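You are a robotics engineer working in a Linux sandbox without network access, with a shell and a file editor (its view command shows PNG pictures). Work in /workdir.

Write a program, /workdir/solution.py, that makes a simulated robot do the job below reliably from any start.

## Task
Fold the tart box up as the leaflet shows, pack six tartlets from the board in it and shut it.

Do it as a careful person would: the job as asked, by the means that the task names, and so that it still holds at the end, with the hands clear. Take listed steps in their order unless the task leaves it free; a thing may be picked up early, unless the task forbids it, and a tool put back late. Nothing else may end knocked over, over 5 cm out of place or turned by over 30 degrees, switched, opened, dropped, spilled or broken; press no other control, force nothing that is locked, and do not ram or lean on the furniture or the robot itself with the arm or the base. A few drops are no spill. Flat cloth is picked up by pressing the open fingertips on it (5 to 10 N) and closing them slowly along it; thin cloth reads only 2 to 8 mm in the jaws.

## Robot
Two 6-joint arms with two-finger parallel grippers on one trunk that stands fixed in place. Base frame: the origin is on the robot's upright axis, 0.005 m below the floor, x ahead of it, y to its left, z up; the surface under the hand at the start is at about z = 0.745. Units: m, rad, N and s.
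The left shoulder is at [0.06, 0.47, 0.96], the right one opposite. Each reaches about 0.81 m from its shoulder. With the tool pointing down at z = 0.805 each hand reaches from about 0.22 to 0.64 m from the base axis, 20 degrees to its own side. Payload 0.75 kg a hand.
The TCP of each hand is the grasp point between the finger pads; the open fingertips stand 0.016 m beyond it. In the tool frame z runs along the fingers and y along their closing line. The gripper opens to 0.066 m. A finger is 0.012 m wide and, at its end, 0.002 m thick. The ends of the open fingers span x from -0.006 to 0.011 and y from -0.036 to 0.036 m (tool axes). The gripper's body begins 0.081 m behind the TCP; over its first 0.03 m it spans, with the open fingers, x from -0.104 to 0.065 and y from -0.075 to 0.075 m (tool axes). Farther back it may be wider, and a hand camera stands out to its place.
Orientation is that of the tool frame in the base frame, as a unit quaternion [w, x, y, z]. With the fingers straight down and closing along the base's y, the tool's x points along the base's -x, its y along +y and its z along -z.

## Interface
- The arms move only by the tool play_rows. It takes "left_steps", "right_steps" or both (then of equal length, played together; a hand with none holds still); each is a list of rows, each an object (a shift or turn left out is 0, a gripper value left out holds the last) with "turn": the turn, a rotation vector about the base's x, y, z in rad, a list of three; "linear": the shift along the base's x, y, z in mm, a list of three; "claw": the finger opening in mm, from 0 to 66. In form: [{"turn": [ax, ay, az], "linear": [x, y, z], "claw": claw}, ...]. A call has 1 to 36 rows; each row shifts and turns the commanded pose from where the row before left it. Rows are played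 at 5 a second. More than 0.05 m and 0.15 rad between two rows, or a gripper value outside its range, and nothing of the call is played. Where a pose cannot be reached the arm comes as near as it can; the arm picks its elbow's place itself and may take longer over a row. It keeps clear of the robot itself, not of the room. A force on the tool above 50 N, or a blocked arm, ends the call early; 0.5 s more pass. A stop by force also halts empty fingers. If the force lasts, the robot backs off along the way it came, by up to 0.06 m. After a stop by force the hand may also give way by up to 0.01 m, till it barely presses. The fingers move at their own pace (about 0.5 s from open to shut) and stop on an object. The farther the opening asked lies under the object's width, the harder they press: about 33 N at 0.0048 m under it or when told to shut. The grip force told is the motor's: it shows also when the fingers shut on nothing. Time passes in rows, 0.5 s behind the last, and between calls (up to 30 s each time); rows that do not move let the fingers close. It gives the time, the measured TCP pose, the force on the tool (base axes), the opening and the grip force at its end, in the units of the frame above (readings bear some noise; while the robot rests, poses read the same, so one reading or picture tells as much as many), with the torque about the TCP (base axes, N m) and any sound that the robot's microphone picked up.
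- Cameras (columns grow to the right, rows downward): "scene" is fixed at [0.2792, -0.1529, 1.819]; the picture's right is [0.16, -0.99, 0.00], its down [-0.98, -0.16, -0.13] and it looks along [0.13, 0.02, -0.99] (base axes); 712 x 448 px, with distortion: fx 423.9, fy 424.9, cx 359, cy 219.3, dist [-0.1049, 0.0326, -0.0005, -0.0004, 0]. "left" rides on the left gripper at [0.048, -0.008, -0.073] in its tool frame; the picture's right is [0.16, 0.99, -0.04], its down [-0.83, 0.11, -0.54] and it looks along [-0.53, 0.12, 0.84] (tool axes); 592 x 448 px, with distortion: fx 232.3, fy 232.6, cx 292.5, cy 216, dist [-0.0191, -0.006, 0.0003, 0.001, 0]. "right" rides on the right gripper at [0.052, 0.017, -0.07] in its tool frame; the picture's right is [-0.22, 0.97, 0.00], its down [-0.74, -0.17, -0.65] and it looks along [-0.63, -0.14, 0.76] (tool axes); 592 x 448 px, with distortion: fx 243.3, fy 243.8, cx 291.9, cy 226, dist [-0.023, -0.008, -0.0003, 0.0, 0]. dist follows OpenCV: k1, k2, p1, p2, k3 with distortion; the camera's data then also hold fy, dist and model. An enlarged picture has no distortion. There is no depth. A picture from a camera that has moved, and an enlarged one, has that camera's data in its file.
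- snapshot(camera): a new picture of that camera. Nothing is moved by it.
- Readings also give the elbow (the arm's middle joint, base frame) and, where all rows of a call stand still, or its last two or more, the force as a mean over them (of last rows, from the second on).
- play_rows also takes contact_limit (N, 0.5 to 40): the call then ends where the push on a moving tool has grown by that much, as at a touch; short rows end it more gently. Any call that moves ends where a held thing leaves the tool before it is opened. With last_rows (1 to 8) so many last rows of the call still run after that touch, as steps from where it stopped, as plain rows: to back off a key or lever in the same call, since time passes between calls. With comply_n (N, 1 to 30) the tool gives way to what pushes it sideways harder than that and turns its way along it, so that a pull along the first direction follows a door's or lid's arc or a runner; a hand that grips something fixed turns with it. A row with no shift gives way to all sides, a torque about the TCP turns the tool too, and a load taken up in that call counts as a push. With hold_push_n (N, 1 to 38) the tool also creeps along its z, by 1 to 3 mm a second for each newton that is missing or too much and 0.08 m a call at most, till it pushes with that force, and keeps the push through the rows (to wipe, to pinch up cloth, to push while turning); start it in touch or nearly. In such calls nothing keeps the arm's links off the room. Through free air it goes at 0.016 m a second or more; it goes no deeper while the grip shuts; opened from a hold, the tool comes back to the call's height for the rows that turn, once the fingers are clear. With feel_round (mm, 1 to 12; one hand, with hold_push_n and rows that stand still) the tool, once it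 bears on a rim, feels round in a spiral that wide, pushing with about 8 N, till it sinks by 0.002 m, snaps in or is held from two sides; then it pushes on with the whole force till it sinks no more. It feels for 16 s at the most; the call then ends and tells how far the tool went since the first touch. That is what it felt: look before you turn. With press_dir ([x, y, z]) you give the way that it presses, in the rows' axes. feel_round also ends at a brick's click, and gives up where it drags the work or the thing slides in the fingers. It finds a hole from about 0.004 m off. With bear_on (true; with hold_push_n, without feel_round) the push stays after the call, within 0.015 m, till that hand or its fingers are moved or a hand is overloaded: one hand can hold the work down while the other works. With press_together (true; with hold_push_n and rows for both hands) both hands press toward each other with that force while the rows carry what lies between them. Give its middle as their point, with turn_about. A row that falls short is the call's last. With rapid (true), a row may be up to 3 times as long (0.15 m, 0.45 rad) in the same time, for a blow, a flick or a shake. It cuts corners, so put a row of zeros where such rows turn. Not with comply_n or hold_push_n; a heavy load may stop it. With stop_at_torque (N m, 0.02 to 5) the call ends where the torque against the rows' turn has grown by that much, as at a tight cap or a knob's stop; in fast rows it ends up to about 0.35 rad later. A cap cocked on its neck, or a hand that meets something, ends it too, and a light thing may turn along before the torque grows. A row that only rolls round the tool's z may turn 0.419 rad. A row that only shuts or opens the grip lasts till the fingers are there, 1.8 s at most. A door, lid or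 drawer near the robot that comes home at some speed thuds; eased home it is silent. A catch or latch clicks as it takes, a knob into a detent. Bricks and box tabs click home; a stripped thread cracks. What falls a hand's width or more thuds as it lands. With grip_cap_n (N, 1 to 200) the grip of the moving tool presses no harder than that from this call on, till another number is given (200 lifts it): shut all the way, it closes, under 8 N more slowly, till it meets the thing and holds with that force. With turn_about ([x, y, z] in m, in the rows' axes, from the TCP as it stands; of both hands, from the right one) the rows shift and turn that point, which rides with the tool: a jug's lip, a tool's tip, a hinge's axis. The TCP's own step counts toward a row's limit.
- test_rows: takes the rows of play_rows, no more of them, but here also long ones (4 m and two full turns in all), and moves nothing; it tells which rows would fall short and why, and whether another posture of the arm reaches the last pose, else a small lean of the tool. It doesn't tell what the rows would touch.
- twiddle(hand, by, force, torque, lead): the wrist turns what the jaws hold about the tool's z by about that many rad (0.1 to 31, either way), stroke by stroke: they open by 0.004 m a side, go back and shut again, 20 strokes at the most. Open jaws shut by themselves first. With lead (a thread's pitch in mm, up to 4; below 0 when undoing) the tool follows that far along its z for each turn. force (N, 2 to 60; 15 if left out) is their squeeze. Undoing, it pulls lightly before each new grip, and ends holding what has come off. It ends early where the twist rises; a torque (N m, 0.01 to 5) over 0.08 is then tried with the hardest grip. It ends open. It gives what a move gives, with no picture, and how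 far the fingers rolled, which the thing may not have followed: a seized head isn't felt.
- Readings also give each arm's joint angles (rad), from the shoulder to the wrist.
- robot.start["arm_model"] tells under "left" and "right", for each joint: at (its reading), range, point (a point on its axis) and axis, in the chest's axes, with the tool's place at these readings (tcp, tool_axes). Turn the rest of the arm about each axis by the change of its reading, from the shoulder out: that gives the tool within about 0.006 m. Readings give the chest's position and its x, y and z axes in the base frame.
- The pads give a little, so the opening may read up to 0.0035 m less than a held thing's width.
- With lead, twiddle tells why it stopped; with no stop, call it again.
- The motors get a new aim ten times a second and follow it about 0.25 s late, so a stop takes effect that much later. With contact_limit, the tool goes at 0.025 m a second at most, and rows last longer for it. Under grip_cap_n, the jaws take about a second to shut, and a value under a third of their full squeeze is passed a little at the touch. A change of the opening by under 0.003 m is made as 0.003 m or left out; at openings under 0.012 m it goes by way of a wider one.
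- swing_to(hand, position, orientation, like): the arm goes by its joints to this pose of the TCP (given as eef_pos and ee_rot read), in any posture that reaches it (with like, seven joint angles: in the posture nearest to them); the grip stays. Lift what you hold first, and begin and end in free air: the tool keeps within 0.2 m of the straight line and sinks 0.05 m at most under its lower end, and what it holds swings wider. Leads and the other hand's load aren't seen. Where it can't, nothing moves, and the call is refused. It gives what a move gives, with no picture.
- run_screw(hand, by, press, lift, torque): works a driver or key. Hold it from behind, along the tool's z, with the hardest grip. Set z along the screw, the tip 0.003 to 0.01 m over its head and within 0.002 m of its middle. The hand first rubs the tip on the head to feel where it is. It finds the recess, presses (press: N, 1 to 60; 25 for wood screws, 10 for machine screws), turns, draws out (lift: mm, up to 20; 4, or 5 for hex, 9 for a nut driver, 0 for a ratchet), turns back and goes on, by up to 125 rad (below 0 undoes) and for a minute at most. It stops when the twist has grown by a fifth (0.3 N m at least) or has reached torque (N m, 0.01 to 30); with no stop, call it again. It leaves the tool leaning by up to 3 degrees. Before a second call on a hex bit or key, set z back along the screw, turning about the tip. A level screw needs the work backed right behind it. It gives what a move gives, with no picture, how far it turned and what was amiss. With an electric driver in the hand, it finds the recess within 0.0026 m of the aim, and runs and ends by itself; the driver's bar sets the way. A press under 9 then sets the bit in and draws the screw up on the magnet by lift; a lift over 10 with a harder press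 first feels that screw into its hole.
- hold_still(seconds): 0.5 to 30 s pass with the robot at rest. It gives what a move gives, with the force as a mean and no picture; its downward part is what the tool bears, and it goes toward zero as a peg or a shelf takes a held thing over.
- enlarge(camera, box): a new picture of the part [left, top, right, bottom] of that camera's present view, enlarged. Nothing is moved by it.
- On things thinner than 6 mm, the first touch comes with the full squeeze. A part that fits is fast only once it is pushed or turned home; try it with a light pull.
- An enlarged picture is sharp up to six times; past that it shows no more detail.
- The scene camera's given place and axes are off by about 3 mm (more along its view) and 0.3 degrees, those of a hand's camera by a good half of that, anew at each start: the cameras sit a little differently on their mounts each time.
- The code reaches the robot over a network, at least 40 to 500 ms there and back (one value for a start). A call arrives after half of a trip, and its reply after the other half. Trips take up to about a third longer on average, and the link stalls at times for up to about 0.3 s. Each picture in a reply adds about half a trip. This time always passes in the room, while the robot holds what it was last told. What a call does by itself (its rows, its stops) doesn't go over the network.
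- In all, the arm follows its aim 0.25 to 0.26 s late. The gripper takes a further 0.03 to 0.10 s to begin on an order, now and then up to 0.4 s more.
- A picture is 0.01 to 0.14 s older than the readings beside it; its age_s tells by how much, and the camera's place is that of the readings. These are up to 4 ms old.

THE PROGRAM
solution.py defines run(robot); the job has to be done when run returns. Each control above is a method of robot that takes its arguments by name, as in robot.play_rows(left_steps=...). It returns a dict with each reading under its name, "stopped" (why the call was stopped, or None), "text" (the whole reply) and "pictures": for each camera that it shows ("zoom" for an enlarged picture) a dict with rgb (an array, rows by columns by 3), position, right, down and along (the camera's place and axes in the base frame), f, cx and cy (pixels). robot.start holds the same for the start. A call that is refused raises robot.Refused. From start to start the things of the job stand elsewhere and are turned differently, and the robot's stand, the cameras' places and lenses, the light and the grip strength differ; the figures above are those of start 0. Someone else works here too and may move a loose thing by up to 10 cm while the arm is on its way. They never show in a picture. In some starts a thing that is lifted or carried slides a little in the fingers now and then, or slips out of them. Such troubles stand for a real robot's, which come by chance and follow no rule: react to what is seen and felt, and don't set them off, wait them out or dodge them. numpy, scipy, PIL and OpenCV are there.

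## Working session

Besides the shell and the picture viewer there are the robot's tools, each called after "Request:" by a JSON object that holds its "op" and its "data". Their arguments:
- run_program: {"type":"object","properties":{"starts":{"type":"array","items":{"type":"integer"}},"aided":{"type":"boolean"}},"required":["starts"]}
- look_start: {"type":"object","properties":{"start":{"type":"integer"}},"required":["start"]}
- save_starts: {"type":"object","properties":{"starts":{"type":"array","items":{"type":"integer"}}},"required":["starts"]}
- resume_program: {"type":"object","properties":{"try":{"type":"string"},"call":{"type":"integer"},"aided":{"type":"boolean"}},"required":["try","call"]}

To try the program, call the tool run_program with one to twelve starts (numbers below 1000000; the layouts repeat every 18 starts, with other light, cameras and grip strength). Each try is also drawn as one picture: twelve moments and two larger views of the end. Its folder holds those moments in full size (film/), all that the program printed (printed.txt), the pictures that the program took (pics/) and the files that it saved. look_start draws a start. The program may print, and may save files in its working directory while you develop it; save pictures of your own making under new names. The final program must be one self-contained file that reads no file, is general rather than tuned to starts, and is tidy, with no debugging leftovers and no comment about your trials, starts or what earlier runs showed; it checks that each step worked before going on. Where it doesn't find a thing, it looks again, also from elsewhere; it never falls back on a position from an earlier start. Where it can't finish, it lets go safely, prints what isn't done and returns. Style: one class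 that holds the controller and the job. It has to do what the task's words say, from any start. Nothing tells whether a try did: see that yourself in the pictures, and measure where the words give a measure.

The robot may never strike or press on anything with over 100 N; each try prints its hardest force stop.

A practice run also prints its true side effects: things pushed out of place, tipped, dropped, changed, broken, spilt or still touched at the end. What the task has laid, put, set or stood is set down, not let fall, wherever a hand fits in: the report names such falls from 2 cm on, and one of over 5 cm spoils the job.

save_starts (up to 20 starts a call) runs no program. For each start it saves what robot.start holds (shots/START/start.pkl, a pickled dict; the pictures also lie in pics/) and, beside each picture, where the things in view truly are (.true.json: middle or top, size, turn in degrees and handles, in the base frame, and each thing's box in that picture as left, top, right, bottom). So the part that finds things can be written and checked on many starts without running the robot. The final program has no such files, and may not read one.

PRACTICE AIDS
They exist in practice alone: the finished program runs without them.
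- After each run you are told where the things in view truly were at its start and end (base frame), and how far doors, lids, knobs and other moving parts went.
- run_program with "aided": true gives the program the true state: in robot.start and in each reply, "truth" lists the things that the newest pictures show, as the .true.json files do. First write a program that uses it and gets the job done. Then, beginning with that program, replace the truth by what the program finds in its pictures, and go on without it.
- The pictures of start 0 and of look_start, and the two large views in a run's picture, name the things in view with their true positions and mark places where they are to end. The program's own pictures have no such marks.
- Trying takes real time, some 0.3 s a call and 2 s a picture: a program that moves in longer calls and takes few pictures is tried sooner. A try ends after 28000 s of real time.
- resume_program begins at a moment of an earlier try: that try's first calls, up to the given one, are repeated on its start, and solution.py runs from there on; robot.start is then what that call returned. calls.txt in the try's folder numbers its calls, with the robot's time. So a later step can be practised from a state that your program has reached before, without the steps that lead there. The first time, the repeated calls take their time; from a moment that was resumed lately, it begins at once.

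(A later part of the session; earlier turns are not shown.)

View /tmp/m.png

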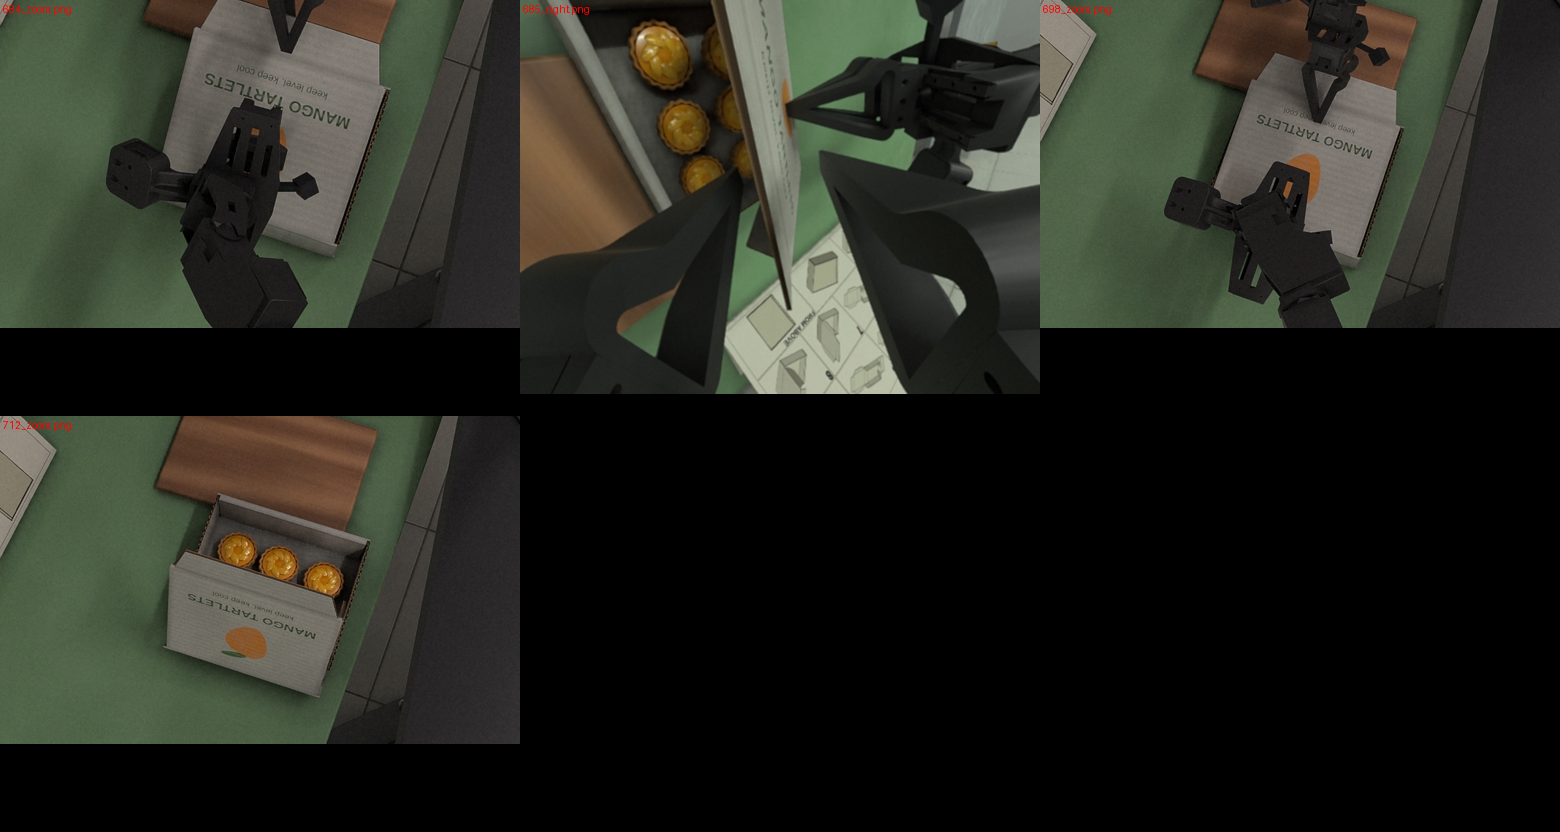

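```bash
cd /workdir; cat src/f_flap*; for d in runs/154*; do echo -n "${d##*_} "; sed -n '/== mark packed/,$p' $d/out.txt | grep look | sed -n 3,4p | cut -c1-90 | tr '\n' '|'; echo; done
```

```text
    # ---- Folding a flap with one hand: one finger holds the card down inside the crease, the other works the flap

    def rolled(self, flap, roll):
        """The way the fingers point and close when the hand is rolled over a crease."""
        out = flap["out"]
        along = (out * sin(roll) - Z * cos(roll)) * cos(flap["skew"]) + np.cross(out, Z) * sin(flap["skew"])
        return along, flap["sense"] * (out * cos(roll) + Z * sin(roll))

    def straddle(self, flap, inside, height, roll, gap, claw=None, press=0.0, pull=0.0, **more):
        """The holding fingertip `inside` the crease, with the hand rolled so that the other finger rises."""
        return self.at(flap["crease"] - flap["out"] * inside + Z * height, *self.rolled(flap, roll), gap if claw is None else claw,
                       finger=-flap["sense"], gap=gap, push=-press * Z - pull * flap["out"], **more)

    def flaps(self, name):
        """The places along a flap's crease, and the turns of the hand, at which it can be worked."""
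        _, out, crease, corners = PANELS[name]
        corners, lengthwise = np.c_[corners, np.zeros(len(corners))], abs(np.cross(out, Z))
        edge = corners[corners @ out > (corners @ out).max() - 1] @ lengthwise
        return [dict(name=name, out=out, length=(corners @ out).max() - crease, sense=sense, skew=skew, aside=abs(aside),
                     crease=out * crease + lengthwise * (edge.mean() + aside * np.ptp(edge)))
                for aside in (0, 0.27, -0.27) for sense in (1, -1) for skew in (0, 12, -12, 24, -24)]

    def flap(self, name):
        """The handiest way for the left hand to straddle a flap's crease."""
        def effort(flap):
            way = [self.straddle(flap, 63.5 - flap["length"] + roll / 4, CARD, roll, 66 - roll, press=30, pull=4) for roll in range(0, 43, 7)]
            return min(self.effort("left", way), self.effort("left", way[:-1]) + 100) + 30 * flap["aside"]

        return min((dict(flap, effort=effort(flap)) for flap in self.flaps(name)), key=lambda flap: flap["effort"])

    def hold_down(self, flap, inside, roll, press):
        self.approach("left", [self.straddle(flap, inside, height, roll, 66) for height in (75, 10)])
        self.move([self.straddle(flap, inside, CARD, roll, 66, press=press * k / 3, pull=k, speed=5) for k in range(4)])
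        self.errors["left"][8] -= 0.6 * np.clip(self.tip_height("left", -flap["sense"]) - CARD, -4, 4)

    def easing(self, flap, inside, roll, press):
        """The way to let a flap spring back slowly."""
        return [self.straddle(flap, inside, CARD, roll, gap, press=press) for gap in np.r_[np.arange(self.gap("left") + 4, 64, 6), 66]]

    def lift_off(self, flap, inside, roll):
        self.move([self.straddle(flap, inside, CARD, roll, 66, press=12), self.straddle(flap, inside, 8, roll, 66),
                   self.straddle(flap, inside, 12, 0, 66), self.straddle(flap, min(inside, 25), 60, 0, 66)])

    def prying(self, flap, inside, most):
        """Roll, gap and flap angle, step by step, as a hand that pinches the flap's edge rolls about its holding finger."""
        length, first, steps = flap["length"], self.angles[flap["name"]], []
        depth = max(length * sin(first) - 0.7, 0)
        for angle in np.arange(first, 115, 3):
            edge = vec(inside + length * cos(angle), length * sin(angle) - 2.7)
            gap = np.sqrt(max(edge @ edge - depth ** 2, 1))
            roll = bearing(edge) - bearing((gap, depth))
            if roll < most and (roll < 15 or self.can_reach("left", self.straddle(flap, inside, CARD, roll, gap), 0.02)):
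                steps.append((roll, gap - 1, angle))
        return steps

    def lift_edge(self, flap, squeeze):
        """Lift a flat flap by the friction on its cut edge. Pressing hard and pulling inwards keeps the holding finger from slipping."""
        def pinch(step, press=38, pull=7):
            return self.straddle(flap, inside, CARD, *step[:2], 46, press, pull)

        inside = 63.5 - flap["length"]
        low, ajar, steps = (-2.4, 62.5), (-0.3, 62.5), self.prying(flap, inside, 29)
        self.hold_down(flap, inside, low[0], 18)
        light = np.clip(34 - self.reading["left_contact_force"][2], 18, 30)
        # A first small lift leaves the edge a millimetre off the table, so that the fingertip then gets a hold below it.
        self.move([pinch(low, light, 1)] * 8 + [pinch((-1.7, 62.5), light, 3)] * 3 + [pinch(ajar, light, 3)] * 3, grip_cap_n=6)
        self.move([self.straddle(flap, inside, CARD, roll, 66, press=light + 2) for roll, _ in [ajar] * 4 + [low] * 2])
        self.move([pinch(low, light + 4, 1)] * 8)
        vigour = 0.9
        for number, part in enumerate([[low]] * 2 + [[low] * 3, steps[1:3]] + [[step] for step in steps[3:8]] + [steps[8:] or steps[-1:]]):
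            self.vigour["left"] = vigour
            self.move([pinch(step) for step in part], grip_cap_n=squeeze if number > 1 else 6)
            wanted = HARDEST_PUSH - (5 if number < 3 else 0)     # the joints' friction adds to the push once the hand rolls
            vigour = min(vigour + (wanted - np.linalg.norm(self.reading["left_contact_force"])) / 50, 2.2)
            if self.reading["left_grip_force"] < 2.5 and self.gap("left") < 50:
                break
        else:
            self.angles[flap["name"]] = rest_angle(steps[-1][2])
        self.vigour["left"] = 1.0
        self.move(self.easing(flap, inside, part[-1][0], 26))
        self.lift_off(flap, inside, part[-1][0])

    def pry(self, flap, enough, press=30):
        """Pinch a flap that is off the table and roll it higher; then again, with a deeper hold each time."""
        name = flap["name"]
        inside = 63.5 - flap["length"] * cos(self.angles[name]) - 2 * sin(self.angles[name])
        self.hold_down(flap, inside, -2, press)
        for _ in range(4):
            (_, gap, _), *steps = self.prying(flap, inside, 41)
            self.move([self.straddle(flap, inside, CARD, -2, gap, gap - 12, press, 6)] * 6, grip_cap_n=12)
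            self.move([self.straddle(flap, inside, CARD, roll, gap, max(gap - 12, 0), press + 6, 8) for roll, gap, _ in steps])
            roll, gap, angle = steps[-1]
            held = self.reading["left_grip_force"] > 4
            self.move(self.easing(flap, inside, roll, press) + [self.straddle(flap, inside, CARD, 0, 66, press=press)] * held)
            if not held:
                break
            self.angles[name], roll = rest_angle(angle - 4), 0
            if self.angles[name] > enough + 3:
                break
        self.lift_off(flap, inside, roll)

    def bend(self, flap, end, press=28):
        """Close the fingers on a flap that is off the table, roll the hand on over it, and let it come back slowly."""
        length, angle = flap["length"], self.angles[flap["name"]]
        inside = min(60 - length * cos(angle), 45)
        end = end if inside > length + 3 else min(end, 140)     # or the flap's edge would meet the holding finger
        steps = [(0, 66, angle)]
        for a in np.arange(angle, end, 0.5):
            face = np.linspace(0, length, 100)[:, None] * vec(cos(a), sin(a)) + vec(inside + 1.6 * sin(a), -2 - 1.6 * cos(a))
            if a < 138:
                roll = np.clip((a - 65) * 0.75, 0, 42)
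                touched = np.argmax(face @ vec(cos(roll), sin(roll)) * (face @ vec(-sin(roll), cos(roll)) >= 0))
            else:
                roll = bearing(face[touched])
            gap = min(face[touched] @ vec(cos(roll), sin(roll)) - 1, steps[-1][1])
            if steps[-1][1] - gap >= 3 or abs(roll - steps[-1][0]) > 4 or a >= end - 0.5:
                steps.append((roll, gap, a))
        steps = [step for step in steps if not step[0] or self.can_reach("left", self.straddle(flap, inside, CARD, *step[:2]), 0.02)]
        end = steps[-1][2]
        self.hold_down(flap, inside, 0, press)
        self.move([self.straddle(flap, inside, CARD, roll, gap, None, press, np.interp(a, (30, 120, 150), (2, 5, 0))) for roll, gap, a in steps],
                  grip_cap_n=200)
        rest = self.angles[flap["name"]] = rest_angle(end)
        back = [step for step in steps[::-1] if step[2] > rest - 15]
        self.move([self.straddle(flap, inside, CARD, roll, gap, None, press) for roll, gap, _ in back])
        self.move(self.easing(flap, inside, back[-1][0], press))
        self.lift_off(flap, inside, back[-1][0])

    def on_wall(self, flap, angle, up, box=None, **more):
        """The fingertips shut on a standing flap, `up` from its crease."""
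        out, roll = flap["out"], np.clip(angle - 90, 0, 50)
        return self.at(flap["crease"] + Z * CARD / 2 + (out * cos(angle) + Z * sin(angle)) * up, *self.rolled(flap, roll), 0, box, **more)

    def crease(self, name, end=152, press=24):
        """Take a standing side by its top and press it over."""
        angle, rest = self.angles[name], rest_angle(end - 16)
        angles = np.r_[np.arange(angle, end, 5), end, np.arange(end, rest, -4)]
        self.follow("left", self.best_ways(left=[
            pinching([self.on_wall(flap, a, 35, push=-Z * np.interp(a, (85, 100, 145), (0, 5, press))) for a in angles], 44)
            for flap in self.flaps(name) if not flap["aside"]]))
        self.angles[name] = rest

    def carry(self, *steps):
        """Slide the box by one of its sides to where the next steps are best done."""
        def sliding(flap):
            angle = self.angles[flap["name"]]
            return pinching([self.on_wall(flap, a, 26, box) for a, box in ((angle, self.box), *((90, box) for box in boxes), (angle, goal))], 48)

        handles = [name for name in SIDE_WALLS if self.angles[name] > 40]
        for _ in range(2):
            goal = self.work_place(*steps)
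            if goal is self.box or not handles:
                return
            print("goal", steps[0], goal, self.clearance(goal[None]))  # DEV
            boxes = self.slide_way(goal)
            self.follow("left", self.best_ways(left=[sliding(flap) for name in handles for flap in self.flaps(name)]))
            self.box = goal
            self.park("left")
            self.look()

    def raise_flap(self, name, enough):
        for squeeze in (13, 13, 17, 11, 14, 20, 12, 16):
            flap = self.flap(name)
            below = self.straddle(flap, 16, 0, 0, 66)
            self.hover("left", below["tcp"], [below["axes"][:, 1]], 150)
            self.angles[name] = self.edge_angle(self.look({name: 15}, ["left"])[1], name, 0.013) or np.clip(self.angles[name], 0, enough)
            if self.angles[name] > enough:
                return
            if self.angles[name] > 11:
                self.pry(flap, enough)
            else:
                self.lift_edge(flap, squeeze)
        raise Trouble(f"the {name} won't come up")
start301 625 look (1 -1 -0) bw~90 l~64 lf~59 209/46 bw=90 lf=61 l=64|629 look (1 -1 -0) bw~90 l~66 lf~62 387/73 l=65|
start303 602 look (0 -2 0) bw~91 l~63 lf~55 232/11 box=(2 1 0) bw=91 lf=57 l=63|606 look (0 0 -0) bw~91 l~63 lf~58 492/83 bw=90 l=64|
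start308 614 look (0 -2 0) bw~91 l~64 lf~58 231/29 lf=58 l=64 bw=90|618 look (1 -2 -0) bw~92 l~64 lf~61 440/128 l=65|
start309 630 look (-1 -30 -2) bw~89 l~62 lf~50 127/65 box=0 l=56 bw=90 lf=58|634 look (1 -37 -3) bw~94 l~50 lf~56 261/86 lbe=90 l=52 lf=-8|
start312 
start313 541 look (0 -3 -0) bw~91 l~64 lf~91 214/78 bw=90 lf=63 l=63|546 look (1 -2 -0) bw~92 l~62 lf~94 408/107 |
start314 526 look (-1 -2 0) bw~92 l~65 lf~70 228/35 l=65 lf=70 bw=90|530 look (-1 -3 -0) bw~93 l~62 lf~74 372/62 |
start315 
start316 510 look (0 -0 0) bw~91 l~65 lf~63 270/49 bw=91 lf=65 l=65|514 look (-0 -1 -0) bw~90 l~66 lf~64 398/101 bw=90|
start317 592 look (-1 -3 -0) bw~91 l~64 lf~69 211/8 lf=68 l=63 bw=90|597 look (0 -2 -0) bw~90 l~65 lf~69 298/118 l=64|
```

```bash
cd /workdir && cat src/g_front*; for s in 309 313 317; do echo "--- $s"; grep -B4 -A2 -m1 "force on the" runs/154_start$s/out.txt | cut -c1-230; done
```

```text
    # ---- The sides and the front

    def fold_side(self, name):
        self.carry(name, *FRONT_STEPS)
        self.raise_flap(name, 44)
        self.carry(name, *FRONT_STEPS)
        self.crease(name)

    def fold_sides(self):
        for name in sorted(SIDE_WALLS, key=lambda name: self.flap(name)["effort"]):
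            self.insist(self.fold_side, 70, name)

    def leaning(self, hand, lean, aside=0.0):
        """The way the fingers point, in the box's frame, when a hand leans back towards its shoulder."""
        origin, axes = self.box_frame()
        return unit((origin - SHOULDER[hand]) * (1, 1, 0)) @ axes @ about(Z, -aside) * sin(lean) - Z * cos(lean)

    def ear_ways(self, name, far=158):
        """Ways for the left hand to twist an ear in by its free end. Its side leans out, so that the ear clears the base."""
        wall, out, _, corners = PANELS[name]
        up = PANELS[wall][1]

        def twisting(first, sense):
            angles = np.r_[np.linspace(first, far, 12), far, np.linspace(far, rest_angle(far), 8)]
            way = pinching([self.astride(name, {wall: 82, name: angle}, (up * 127.5 + out * (abs(corners[1][1]) - 17))[:2], -up, sense)
                            for angle in angles], 40 if first == self.angles[name] else 54)
            # Where the wrist can't turn all the way, the open hand pushes the ear through the first part.
            aside = self.box_frame()[1] @ (up * 0.8 - out * 0.14) * (first - self.angles[name])
            return [shifted(point, aside) for point in way[:2]] + [dict(way[1], speed=8)] + way[2:]

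        return [twisting(first, sense) for first in (self.angles[name], max(self.angles[name], 52)) for sense in (1, -1)]

    def fold_front_ear(self, name):
        """The right hand presses the blank down while the left folds the ear."""
        def pressing(x, y, along, sense):
            return [self.at(vec(0, y, height) - PANELS[PANELS[name][0]][1] * x, along, np.cross(along, Z) * sense, 0, push=-Z * press, speed=5)
                    for height, press in ((70, 0), (12, 0), (CARD, 0), (CARD, 5), (CARD, 11))]

        self.see_tartlets()
        self.carry(name, "front")
        way, hold = self.best_ways(left=self.ear_ways(name), right=[
            pressing(x, y, self.leaning("right", lean, aside), sense) for x, y in ((0, -170), (20, -170), (40, -170), (75, -170), (50, -146), (72, -146))
            for lean in range(28, 53, 4) for aside in (-15, 0, 15) for sense in (1, -1)])
        self.follow("right", hold, within=4)
        self.follow("left", way)
        self.angles[name] = 82
        self.move(right=hold[:0:-1])

    def fold_front_ears(self):
        for side in SIDES.values():
            self.insist(self.fold_front_ear, 74, side + " front ear")

    def over_front_wall(self, steps, sense, lean):
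        """One fingertip `inside` the front wall's crease at a height, the other one outside."""
        return [dict(self.at(vec(55, inside - 86.5, height), -Z * cos(lean) + X * sin(lean), Y * sense, claw, finger=sense,
                             gap=max(claw, inside), push=-Z * press, speed=5), hold=(sense, lean)) for inside, height, claw, press in steps]

    def tipped(self, grip, edge, degrees):
        """Where a hand that grips the box must go to tip it over one of its bottom edges."""
        origin, axes = self.box_frame()
        pivot, tilt = origin + axes @ edge, about(axes @ unit(np.cross(Z, edge)), degrees)
        return dict(grip, tcp=pivot + tilt @ (grip["tcp"] - pivot), axes=tilt @ grip["axes"], push=np.zeros(3), speed=5)

    def roll_front_wall(self):
        """The left hand tips the box; the right gets a finger under the front wall, stands it up and rolls it over.

        Returns the way by which that finger eases off and presses again.
        """
        def sweep(first, last):
            steps = [(back - 135, 70, 0, 0), (back - 120, 9, 0, 0), (-88, 11, 0, 0)]
            steps += [(-84 * cos(a), 84 * sin(a), 2 * sin(a), 2 * cos(a)) for a in range(18, 91, 12)]
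            steps += [(11, 81, 4, -2), (20, 74, 3, -4), (25, 64, 2, -6), (27, 55, 1, -8), (27, 50, 1, -8)]
            steps += [(24, 62, 0, 0), (28, 68, 0, 0), (23, 68, 0, 0), (27, 60, 2, -4), (29, 50, 3, -7)]
            return [self.at(vec(-68, s - 86.5, z), unit(last + (first - last) * np.clip(s / -80, 0, 1)), Y, 40, finger=-1,
                            push=vec(0, ahead, up), speed=8) for s, z, ahead, up in steps]

        def grip(flap):
            upright = self.on_wall(flap, 89, 28, speed=5)
            tipped = self.tipped(upright, X * 100, 9)
            return taking(self.on_wall(flap, self.angles["left side"], 28), 36) + [upright, tipped, shifted(tipped, self.box_frame()[1] @ Y * back)]

        # Where the finger has no room to come down before the blank, the box draws back for it.
        back = next((by for by in (0, 16) if all(on_grid(self.heights, on_boxes(self.box[None], x, y + by)) <= top
                                                 for x in (-98, -77, -56) for y, top in ((-215, 0), (-240, BOARD)))), 30)
        later = self.over_front_wall([(37, 45, 54, 0)], 1, -8)
        hold, way = self.best_ways(left=[grip(flap) for flap in self.flaps("left side") if flap["crease"][1] > 20 and abs(flap["skew"]) < 20],
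                                   right=[sweep(unit(vec(across, 0.72, -1)), self.leaning("right", lean, aside)) for across in (0, 0.3)
                                          for lean in range(35, 61, 5) for aside in (-20, -10, 0, 12, 20)], then_left=later)
        upright, tipped = hold[-3:-1]
        self.follow("left", hold)
        self.follow("right", way[:3])
        self.move([tipped] + [dict(upright, push=-Z * press) for press in (0, 10, 20)])
        self.move(right=way[3:-5])
        self.move(leaving(upright))
        if not self.still_folded({"front wall": 4, "wall top": 8}, (0, 15)):
            raise Trouble("the front wall has slipped off the finger")
        self.angles.update({"inner wall": 5, "left side": 90, "right side": 90, "left front ear": 90, "right front ear": 90})
        return way[-5:]

    def seat_far_ear(self, easing):
        """With the far side held upright and the right finger easing off, the far ear slips in under the front wall's top."""
        way = self.best_ways(left=[taking(self.on_wall(flap, 88, 28), 36) + [self.on_wall(flap, 92, 28, push=-Z * 20)]
                                   for flap in self.flaps("right side")])
        self.follow("left", way)
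        self.move(right=easing)
        self.move(leaving(way[-1]))

    def take_over_front_wall(self, easing):
        """The left hand sets a finger on the inner wall, which gives when nothing props it; then the right hand lifts off."""
        take = [(37, 110, 54, 0), (37, 58, 54, 0), (37, 49, 54, 4), (37, 40, 54, 4), (22, 10, 24, 4)]
        for _ in range(6):
            self.seat_far_ear(easing)
            way = self.best_ways(left=[self.over_front_wall(take, sense, lean) for sense in (1, -1) for lean in (-8, 0, 8)])[:-1]
            self.follow("left", way, within=2)
            if self.pose("left")[0][2] < way[-1]["tcp"][2] + 5.5:
                self.move(right=self.best_ways(right=[[shifted(easing[-1], self.box_frame()[1] @ by, push=Z) for by in ((-5, -2, 12), away)]
                                                      for away in ((-36, -22, 28), (-12, -35, 28))]))
                return way[0]["hold"]
            self.move(way[1::-1])
        raise Trouble("the inner wall won't turn down")

    def tuck_inner_wall(self, hold):
        """One finger of the left hand backs the front wall while the other turns the inner wall down to its slots."""
        down = [(36, 34, 48, 4), (34, 28, 40, 3), (30, 25, 32, 2), (26, 23, 27, 2), (23, 18, 23.5, 2), (22, 12, 23.5, 3), (22, 10, 23.5, 4)]
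        self.look()
        self.move(self.over_front_wall(down, *hold))
        # The tabs bind on the floor and creep on under a lasting squeeze, the faster the lower it is.
        for squeezes in range(30):
            gap = self.gap("left")
            if gap < 10.5:
                break
            if squeezes % 4 == 1:
                self.move(self.over_front_wall([(gap + 3, height, gap + 9, press) for height, press in ((12, 0), (12, 0), (6, 2), (6, 2), (6, 0))], *hold))
            self.move(self.over_front_wall([(gap - 5, 7 if squeezes else 14, 0, 0)] * 10, *hold))
        self.angles["inner wall"] = 90

    def press_tabs_home(self, hold):
        """While the left hand pinches the two walls together, the right presses on their top till both tabs have clicked."""
        def pressing(lean, aside):
            return [self.at(vec(-68, -74, height), self.leaning("right", lean, aside), Y, 40, finger=-1, push=vec(0, 0.15, -1) * press, speed=5)
                    for height, press in ((80, 0), (62, 0), (50, 0), (50, 8), (50, 16), (50, 24), (50, 32))]

        above, near, top, *presses = self.best_ways(right=[pressing(lean, aside) for lean in range(35, 61, 5) for aside in (-20, -10, 0, 12, 20)])
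        for _ in range(3):
            self.move(self.over_front_wall([(10, 9, 0, press) for press in (0, 8, 14, 14, 14)], *hold))
            self.settle("right", [dict(above, speed=0), near], 2)
            for press in presses:
                self.move(right=[dict(press, push=press["push"] / 2)] + [press] * 4)
                if self.clicks >= 2:
                    break
            self.move(self.over_front_wall([(10, 13, 0, 0), (11, 13, 12, 0), (14, 13, 18, 0)] + [(22, 13, 36, 0)] * 3, *hold))
            if self.clicks >= 2:
                break
            self.move(right=[top, near])
        self.move(self.over_front_wall([(22, 70, 36, 0)], *hold))
        self.move(right=[top, above])
        self.inspect("front wall")
        if self.clicks < 2:
            raise Trouble("the front wall's tabs won't click home")

    def fold_front_wall(self):
        if self.angles["front wall"] < 20 or not self.still_folded(FRONT_ANGLES, FRONT_SPRUNG):
            self.clicks = 0
        self.look(FRONT_ANGLES if self.angles["front wall"] > 20 else ())
        self.see_tartlets()
        self.carry("front")
        easing = self.roll_front_wall()
        self.look()
        hold = self.take_over_front_wall(easing)
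        self.tuck_inner_wall(hold)
        self.press_tabs_home(hold)
--- 309
294 lift_edge: L(-62.8 227.8 2.2)(-122.5 228.1 6.3) F(-10 -0 37) g57.8/12 llw=11
295 lift_edge: L(-62.6 227.4 2.1)(-121.9 227.7 8.0) F(-9 1 37) g57.6/11 box=(9 -3 -0) llw=14
296 lift_edge: L(-61.7 227.8 2.0)(-120.7 228.1 9.6) F(-7 -2 33) g57.5/13 box=(10 -3 -0) llw=16
297 lift_edge: L(-60.8 227.7 2.0)(-119.3 227.9 11.1) F(-9 -1 39) g57.2/13 box=(11 -3 -0) llw=18
  !! ['stopped in row 9 (left hand): the force on the tool passed its limit at 50 N (the readings are from after the stop); the commanded pose is now the measured one']
300 lift_edge: L(-57.3 228.2 4.1)(-107.6 228.4 27.3) F(-1 1 0) g53.4/0 box=(18 -4 -0) llw=16
Trouble folding the left lid wing: stopped in row 9 (left hand): the force on the tool passed its limit at 50 N (the readings are from after the stop); the commanded pose is now the measured one
--- 313
282 lift_edge: L(-69.3 229.7 2.1)(-130.0 230.2 6.9) F(-15 -1 37) g58.9/11 llw=12
283 lift_edge: L(-69.0 229.6 2.4)(-129.4 230.1 9.2) F(-13 -0 37) g58.7/13 llw=15
284 lift_edge: L(-69.3 229.4 2.4)(-128.9 229.8 11.1) F(-13 -0 36) g58.2/13 llw=18
285 lift_edge: L(-69.2 229.7 2.3)(-128.3 230.1 12.7) F(-14 -1 38) g58.0/12 llw=21
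  !! ['stopped in row 9 (left hand): the force on the tool passed its limit at 58 N (the readings are from after the stop); the commanded pose is now the measured one']
288 lift_edge: L(-67.5 229.8 3.2)(-120.4 230.0 25.6) F(2 1 1) g55.4/0 box=(3 -0 -0) llw=16
Trouble folding the left lid wing: stopped in row 9 (left hand): the force on the tool passed its limit at 58 N (the readings are from after the stop); the commanded pose is now the measured one
--- 317
328 lift_edge: L(-66.8 229.7 2.3)(-130.7 229.8 8.2) F(-12 1 34) g62.1/11 llw=14
329 lift_edge: L(-67.0 229.5 2.2)(-130.4 229.7 10.1) F(-13 0 39) g61.9/12 llw=16
330 lift_edge: L(-67.0 229.6 2.1)(-129.6 229.9 11.9) F(-12 3 38) g61.4/11 llw=20
331 lift_edge: L(-66.8 229.6 2.2)(-128.9 229.8 14.0) F(-13 3 40) g61.2/12 llw=23
  !! ['stopped in row 9 (left hand): the force on the tool passed its limit at 50 N (the readings are from after the stop); the commanded pose is now the measured one']
334 lift_edge: L(-66.9 229.5 4.3)(-120.7 229.6 28.1) F(-1 1 -0) g56.8/0 llw=18
Trouble folding the left lid wing: stopped in row 9 (left hand): the force on the tool passed its limit at 50 N (the readings are from after the stop); the commanded pose is now the measured one
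```

```bash
cd /workdir; for d in runs/154*; do echo -n "${d##*_} "; grep '^holds' $d/out.txt | awk '{printf "%s/%s ", $(NF-1), $NF}'; echo; done; sed -n '/== mark back/,$p' runs/154_start312/out.txt | cut -c1-150 | head -70
```

```text
start301 44.4/0.3 44.4/0.5 43.9/0.0 44.0/0.3 44.0/0.0 44.0/0.0 44.0/0.7 44.4/0.7 44.4/1.1 44.4/1.0 44.4/1.5 43.9/0.9 43.9/0.4 44.2/1.3 44.2/1.1 44.2/1.0 43.2/1.2 43.2/1.6 
start303 45.5/1.1 45.5/1.6 44.2/0.8 44.2/1.5 44.2/1.0 44.4/2.7 44.4/2.3 44.5/2.3 44.5/2.1 42.8/3.7 42.8/3.6 43.7/3.0 43.7/3.3 
start308 44.4/1.9 44.4/1.7 44.8/2.8 44.8/1.8 42.8/4.2 42.8/4.6 44.4/2.3 44.4/2.3 44.8/2.0 44.8/2.3 44.8/1.5 44.8/1.5 44.8/1.5 
start309 45.2/0.1 45.2/0.0 43.9/0.7 43.9/0.9 44.3/0.8 44.3/0.6 44.3/1.4 44.3/1.0 43.9/0.5 43.9/1.0 43.9/0.4 43.9/0.6 43.9/0.6 44.5/0.0 44.5/0.0 44.5/0.1 44.5/0.0 44.5/0.0 44.5/0.1 43.9/0.8 43.9/1.0 
start312 43.7/0.1 43.7/0.0 44.3/1.4 44.1/0.1 44.1/0.2 43.9/0.1 44.1/0.9 43.9/0.2 44.1/0.5 44.1/0.7 43.9/0.7 43.9/0.6 43.7/0.0 43.7/0.0 44.1/0.0 44.1/0.1 44.1/0.1 44.1/1.1 43.9/0.0 44.5/0.1 44.5/0.2 44.5/0.0 44.5/0.1 44.9/0.0 44.9/0.0 
start313 45.3/4.2 45.3/4.0 46.2/3.4 46.2/3.5 48.3/1.8 48.3/2.1 46.0/3.9 46.0/4.2 47.6/2.7 47.6/2.3 45.8/2.9 45.8/2.4 
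start314 45.1/1.9 45.1/2.5 44.9/2.5 44.9/2.2 44.7/2.5 44.7/2.2 44.6/3.1 44.6/2.5 45.7/2.2 45.7/1.2 44.9/1.5 44.9/1.7 
start315 
start316 43.8/1.8 43.8/1.9 44.3/2.5 44.3/2.2 45.8/1.7 45.8/0.9 44.5/2.1 44.5/2.1 44.9/1.9 44.9/2.2 44.0/1.5 44.0/1.3 
start317 43.9/0.8 43.9/1.3 43.9/1.1 43.9/0.9 43.9/1.8 44.4/1.1 44.4/1.2 44.4/0.7 43.9/0.8 43.9/1.3 42.3/1.8 42.3/2.4 44.2/0.4 44.2/0.4 
== mark back 425 t=1058
goal packing [356.  136.    7.5] [16.]
429 look (-1 -0 -1)  252/137 box=(2 5 0) bw=27
430 look (1 4 0) bw~26 347/48 box=0
transfer left 27 [402. -20.  12.] 7 -90 -9
offset [0.85, 1.0, 0.0, 0.0]
offset [0.82, 1.0, 0.0, -1.0]
  !! ['stopped in row 7 (left hand): the held thing left the tool; the commanded pose is now the measured one']
holds [23. 41.] 43.7 0.1
holds [10. 11.] 43.7 0.0
456 look (-0 0 -0) bw~26 334/57 
transfer left 29 [405. -23.  12.] 6 90 9
offset [0.83, 1.0, -1.0, -1.0]
offset [0.82, 2.0, -1.0, 0.0]
  !! ['stopped in row 8 (left hand): the held thing left the tool; the commanded pose is now the measured one']
holds [33. 40.] 44.3 1.4
holds [11. 11.] 44.1 0.1
478 look (0 -0 0) bw~26 337/52 
transfer left 27 [408. -19.  12.] 7 -90 -9
offset [0.84, 1.0, 0.0, -1.0]
offset [0.83, 1.0, 0.0, -1.0]
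  !! ['stopped in row 8 (left hand): the held thing left the tool; the commanded pose is now the measured one']
holds [39. 43.] 44.1 0.2
holds [10. 11.] 43.9 0.1
501 look (0 -0 0) bw~25 338/53 bw=26
transfer left 9 [361.3 149.6   3.2] 7 0 0
offset [0.85, 0.0, -1.0, 1.0]
offset [0.85, 0.0, -1.0, 0.0]
  !! ['stopped in row 8 (left hand): the held thing left the tool; the commanded pose is now the measured one']
holds [38. 47.] 44.1 0.9
holds [11. 11.] 43.9 0.2
520 look (-0 0 -0) bw~25 339/59 
transfer left 10 [364.3 141.5   3.2] 6 0 0
offset [0.85, 0.0, -1.0, -1.0]
offset [0.84, -1.0, -2.0, 0.0]
  !! ['stopped in row 8 (left hand): the held thing left the tool; the commanded pose is now the measured one']
holds [41. 48.] 44.1 0.5
holds [39. 48.] 44.1 0.7
543 look (0 0 0) bw~25 339/59 bw=27
transfer left 52 [363. -74.  12.] 7 -75 -18
offset [0.86, 0.0, 0.0, 1.0]
offset [0.84, 0.0, 0.0, 0.0]
  !! ['stopped in row 8 (left hand): the held thing left the tool; the commanded pose is now the measured one']
  !! ['stopped (left hand): the held thing left the tool; the commanded pose is now the measured one']
holds [37. 42.] 43.9 0.7
holds [27. 44.] 43.9 0.6
570 look (-1 -2 0) bw~25 342/57 bw=26
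transfer left 74 [ 331. -138.   12.] 7 -45 -36
offset [0.86, -1.0, -1.0, 0.0]
offset [0.78, -1.0, -1.0, -1.0]
  !! ['stopped in row 8 (left hand): the held thing left the tool; the commanded pose is now the measured one']
holds [25. 41.] 43.7 0.0
holds [11. 11.] 43.7 0.0
592 look (0 0 0) bw~25 334/61 
transfer left 66 [ 332. -134.   12.] 187 -60 27
offset [0.84, 2.0, -2.0, 0.0]
offset [0.85, 2.0, -2.0, 0.0]
  !! ['stopped in row 1 (left hand): the held thing left the tool; the commanded pose is now the measured one']
holds [31. 40.] 44.1 0.0
holds [33. 38.] 44.1 0.1
holds [ 9. 10.] 44.1 0.1
619 look (-0 0 -0) bw~25 341/56 
transfer left 66 [ 333. -133.   12.] 187 -60 27
offset [0.85, 1.0, -2.0, -1.0]
offset [0.84, 2.0, -2.0, 0.0]
  !! ['stopped in row 8 (left hand): the held thing left the tool; the commanded pose is now the measured one']
holds [32. 40.] 44.1 1.1
holds [12. 37.] 43.9 0.0
648 look (0 0 -0) bw~25 338/57 
transfer left 58 [415.7 192.    3.2] 7 -15 0
```

```bash
cd /workdir && sed -n '/def joints/,/def best_ways/p' src/c_ctl.py | sed -n '8,40p'; grep -n -B3 -A3 -m1 "out of reach" runs/154_start315/out.txt | cut -c1-170; cat dev/sub.py
```

```text
    def shortfall(self, hand, point, margin=0.0):
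        """How much too near the plinth or the things on the table the hand comes at a waypoint."""
        q = self.joints(hand, point["tcp"], point["axes"], margin)
        if q is None:
            return BEYOND_REACH
        tcp, axes = self.command(hand, q, point["push"])
        hulls = np.r_[point["tcp"] + HAND_HULL @ point["axes"].T, tcp + HAND_HULL @ axes.T]
        plinth = np.minimum(PLINTH_EDGE + 40 * margin - hulls[:, 0], PLINTH_TOP - hulls[:, 2])
        return max(plinth.max(), (5 + 60 * margin - self.headroom(point)) / 3, 0.0)

    def headroom(self, point):
        """How far the hand, but for its fingertips, is above the things on the table."""
        hull = point["tcp"] + HAND_HULL[2:] @ point["axes"].T
        return (hull[:, 2] - self.table - on_grid(self.heights, hull)).min()

    def can_reach(self, hand, point, margin=0.15):
        return not self.shortfall(hand, point, margin)

    def effort(self, hand, way):
        """How awkward a way is: out of reach, near the arm's limits, much leaning, or much turning of the wrist."""
        shortfall = max(self.shortfall(hand, point) for point in way)
        if shortfall == BEYOND_REACH:
            return 20 * BEYOND_REACH
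        swings = abs(np.diff([self.motors(hand)] + [self.joints(hand, point["tcp"], point["axes"]) for point in way], axis=0))
        if (swings[1:] > 1.5).any():
            return 10 * BEYOND_REACH
        tight = (not all(self.can_reach(hand, point) for point in way)) + np.interp(min(map(self.headroom, way)), (5, 14), (2, 0))
        lean = sum(np.hypot(*point["axes"][:2, 2]) for point in (way[0], way[-1]))
        return 100 * bool(shortfall) + 20 * (shortfall + tight + lean) + 3 * swings[0].max()

    def best_ways(self, then_left=(), **choices):
82-189 look (-1 4 1)  209/20 box=(2 -2 0) fw=89 wt=86 iw=10 lfe=90 ls=89 rfe=110
83-198 take_over_front_wall: L(52.0 -49.5 38.2)(52.1 -105.2 38.0) F(0 -1 7) g53.7/0 box=(-2 -2 1) fw=87 wt=97 iw=16 ls=90 rfe=90 rs=90
84-plan 20006 35
85:Trouble folding the front wall: the box is out of reach
86-fit (46, 40, 10, 75, 75, 85, 85) 323 28
87-fit (90, 90, 90, 90, 90, 90, 90) 206 153
88-204 look (-1 7 -0) fw~48 wt~27 iw~36 ls~77 rs~79 lfe~85 rfe~85 394/16 box=(1 -2 1) fw=86 wt=94 iw=10 ls=76 rs=89
def sub(f,a,b,n=1):
    f='/workdir/'+f; s=open(f).read(); assert s.count(a)>=1,(f,a); assert n==0 or s.count(a)==1,('many',f,a); open(f,'w').write(s.replace(a,b))
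def put(f,name,text):
    """replace def name (method or function) by text"""
    import re
    f='/workdir/'+f; s=open(f).read(); m=re.search(r'^( *)def %s\('%name,s,re.M); assert m,(f,name)
    e=re.search(r'\n+(?= {0,%d}\S)'%len(m[1]),s[m.start():]); j=m.start()+e.start() if e else len(s.rstrip('\n'))
    open(f,'w').write(s[:m.start()]+text.strip('\n')+s[j:] if text.strip() else s[:m.start()].rstrip('\n')+s[j:])
```

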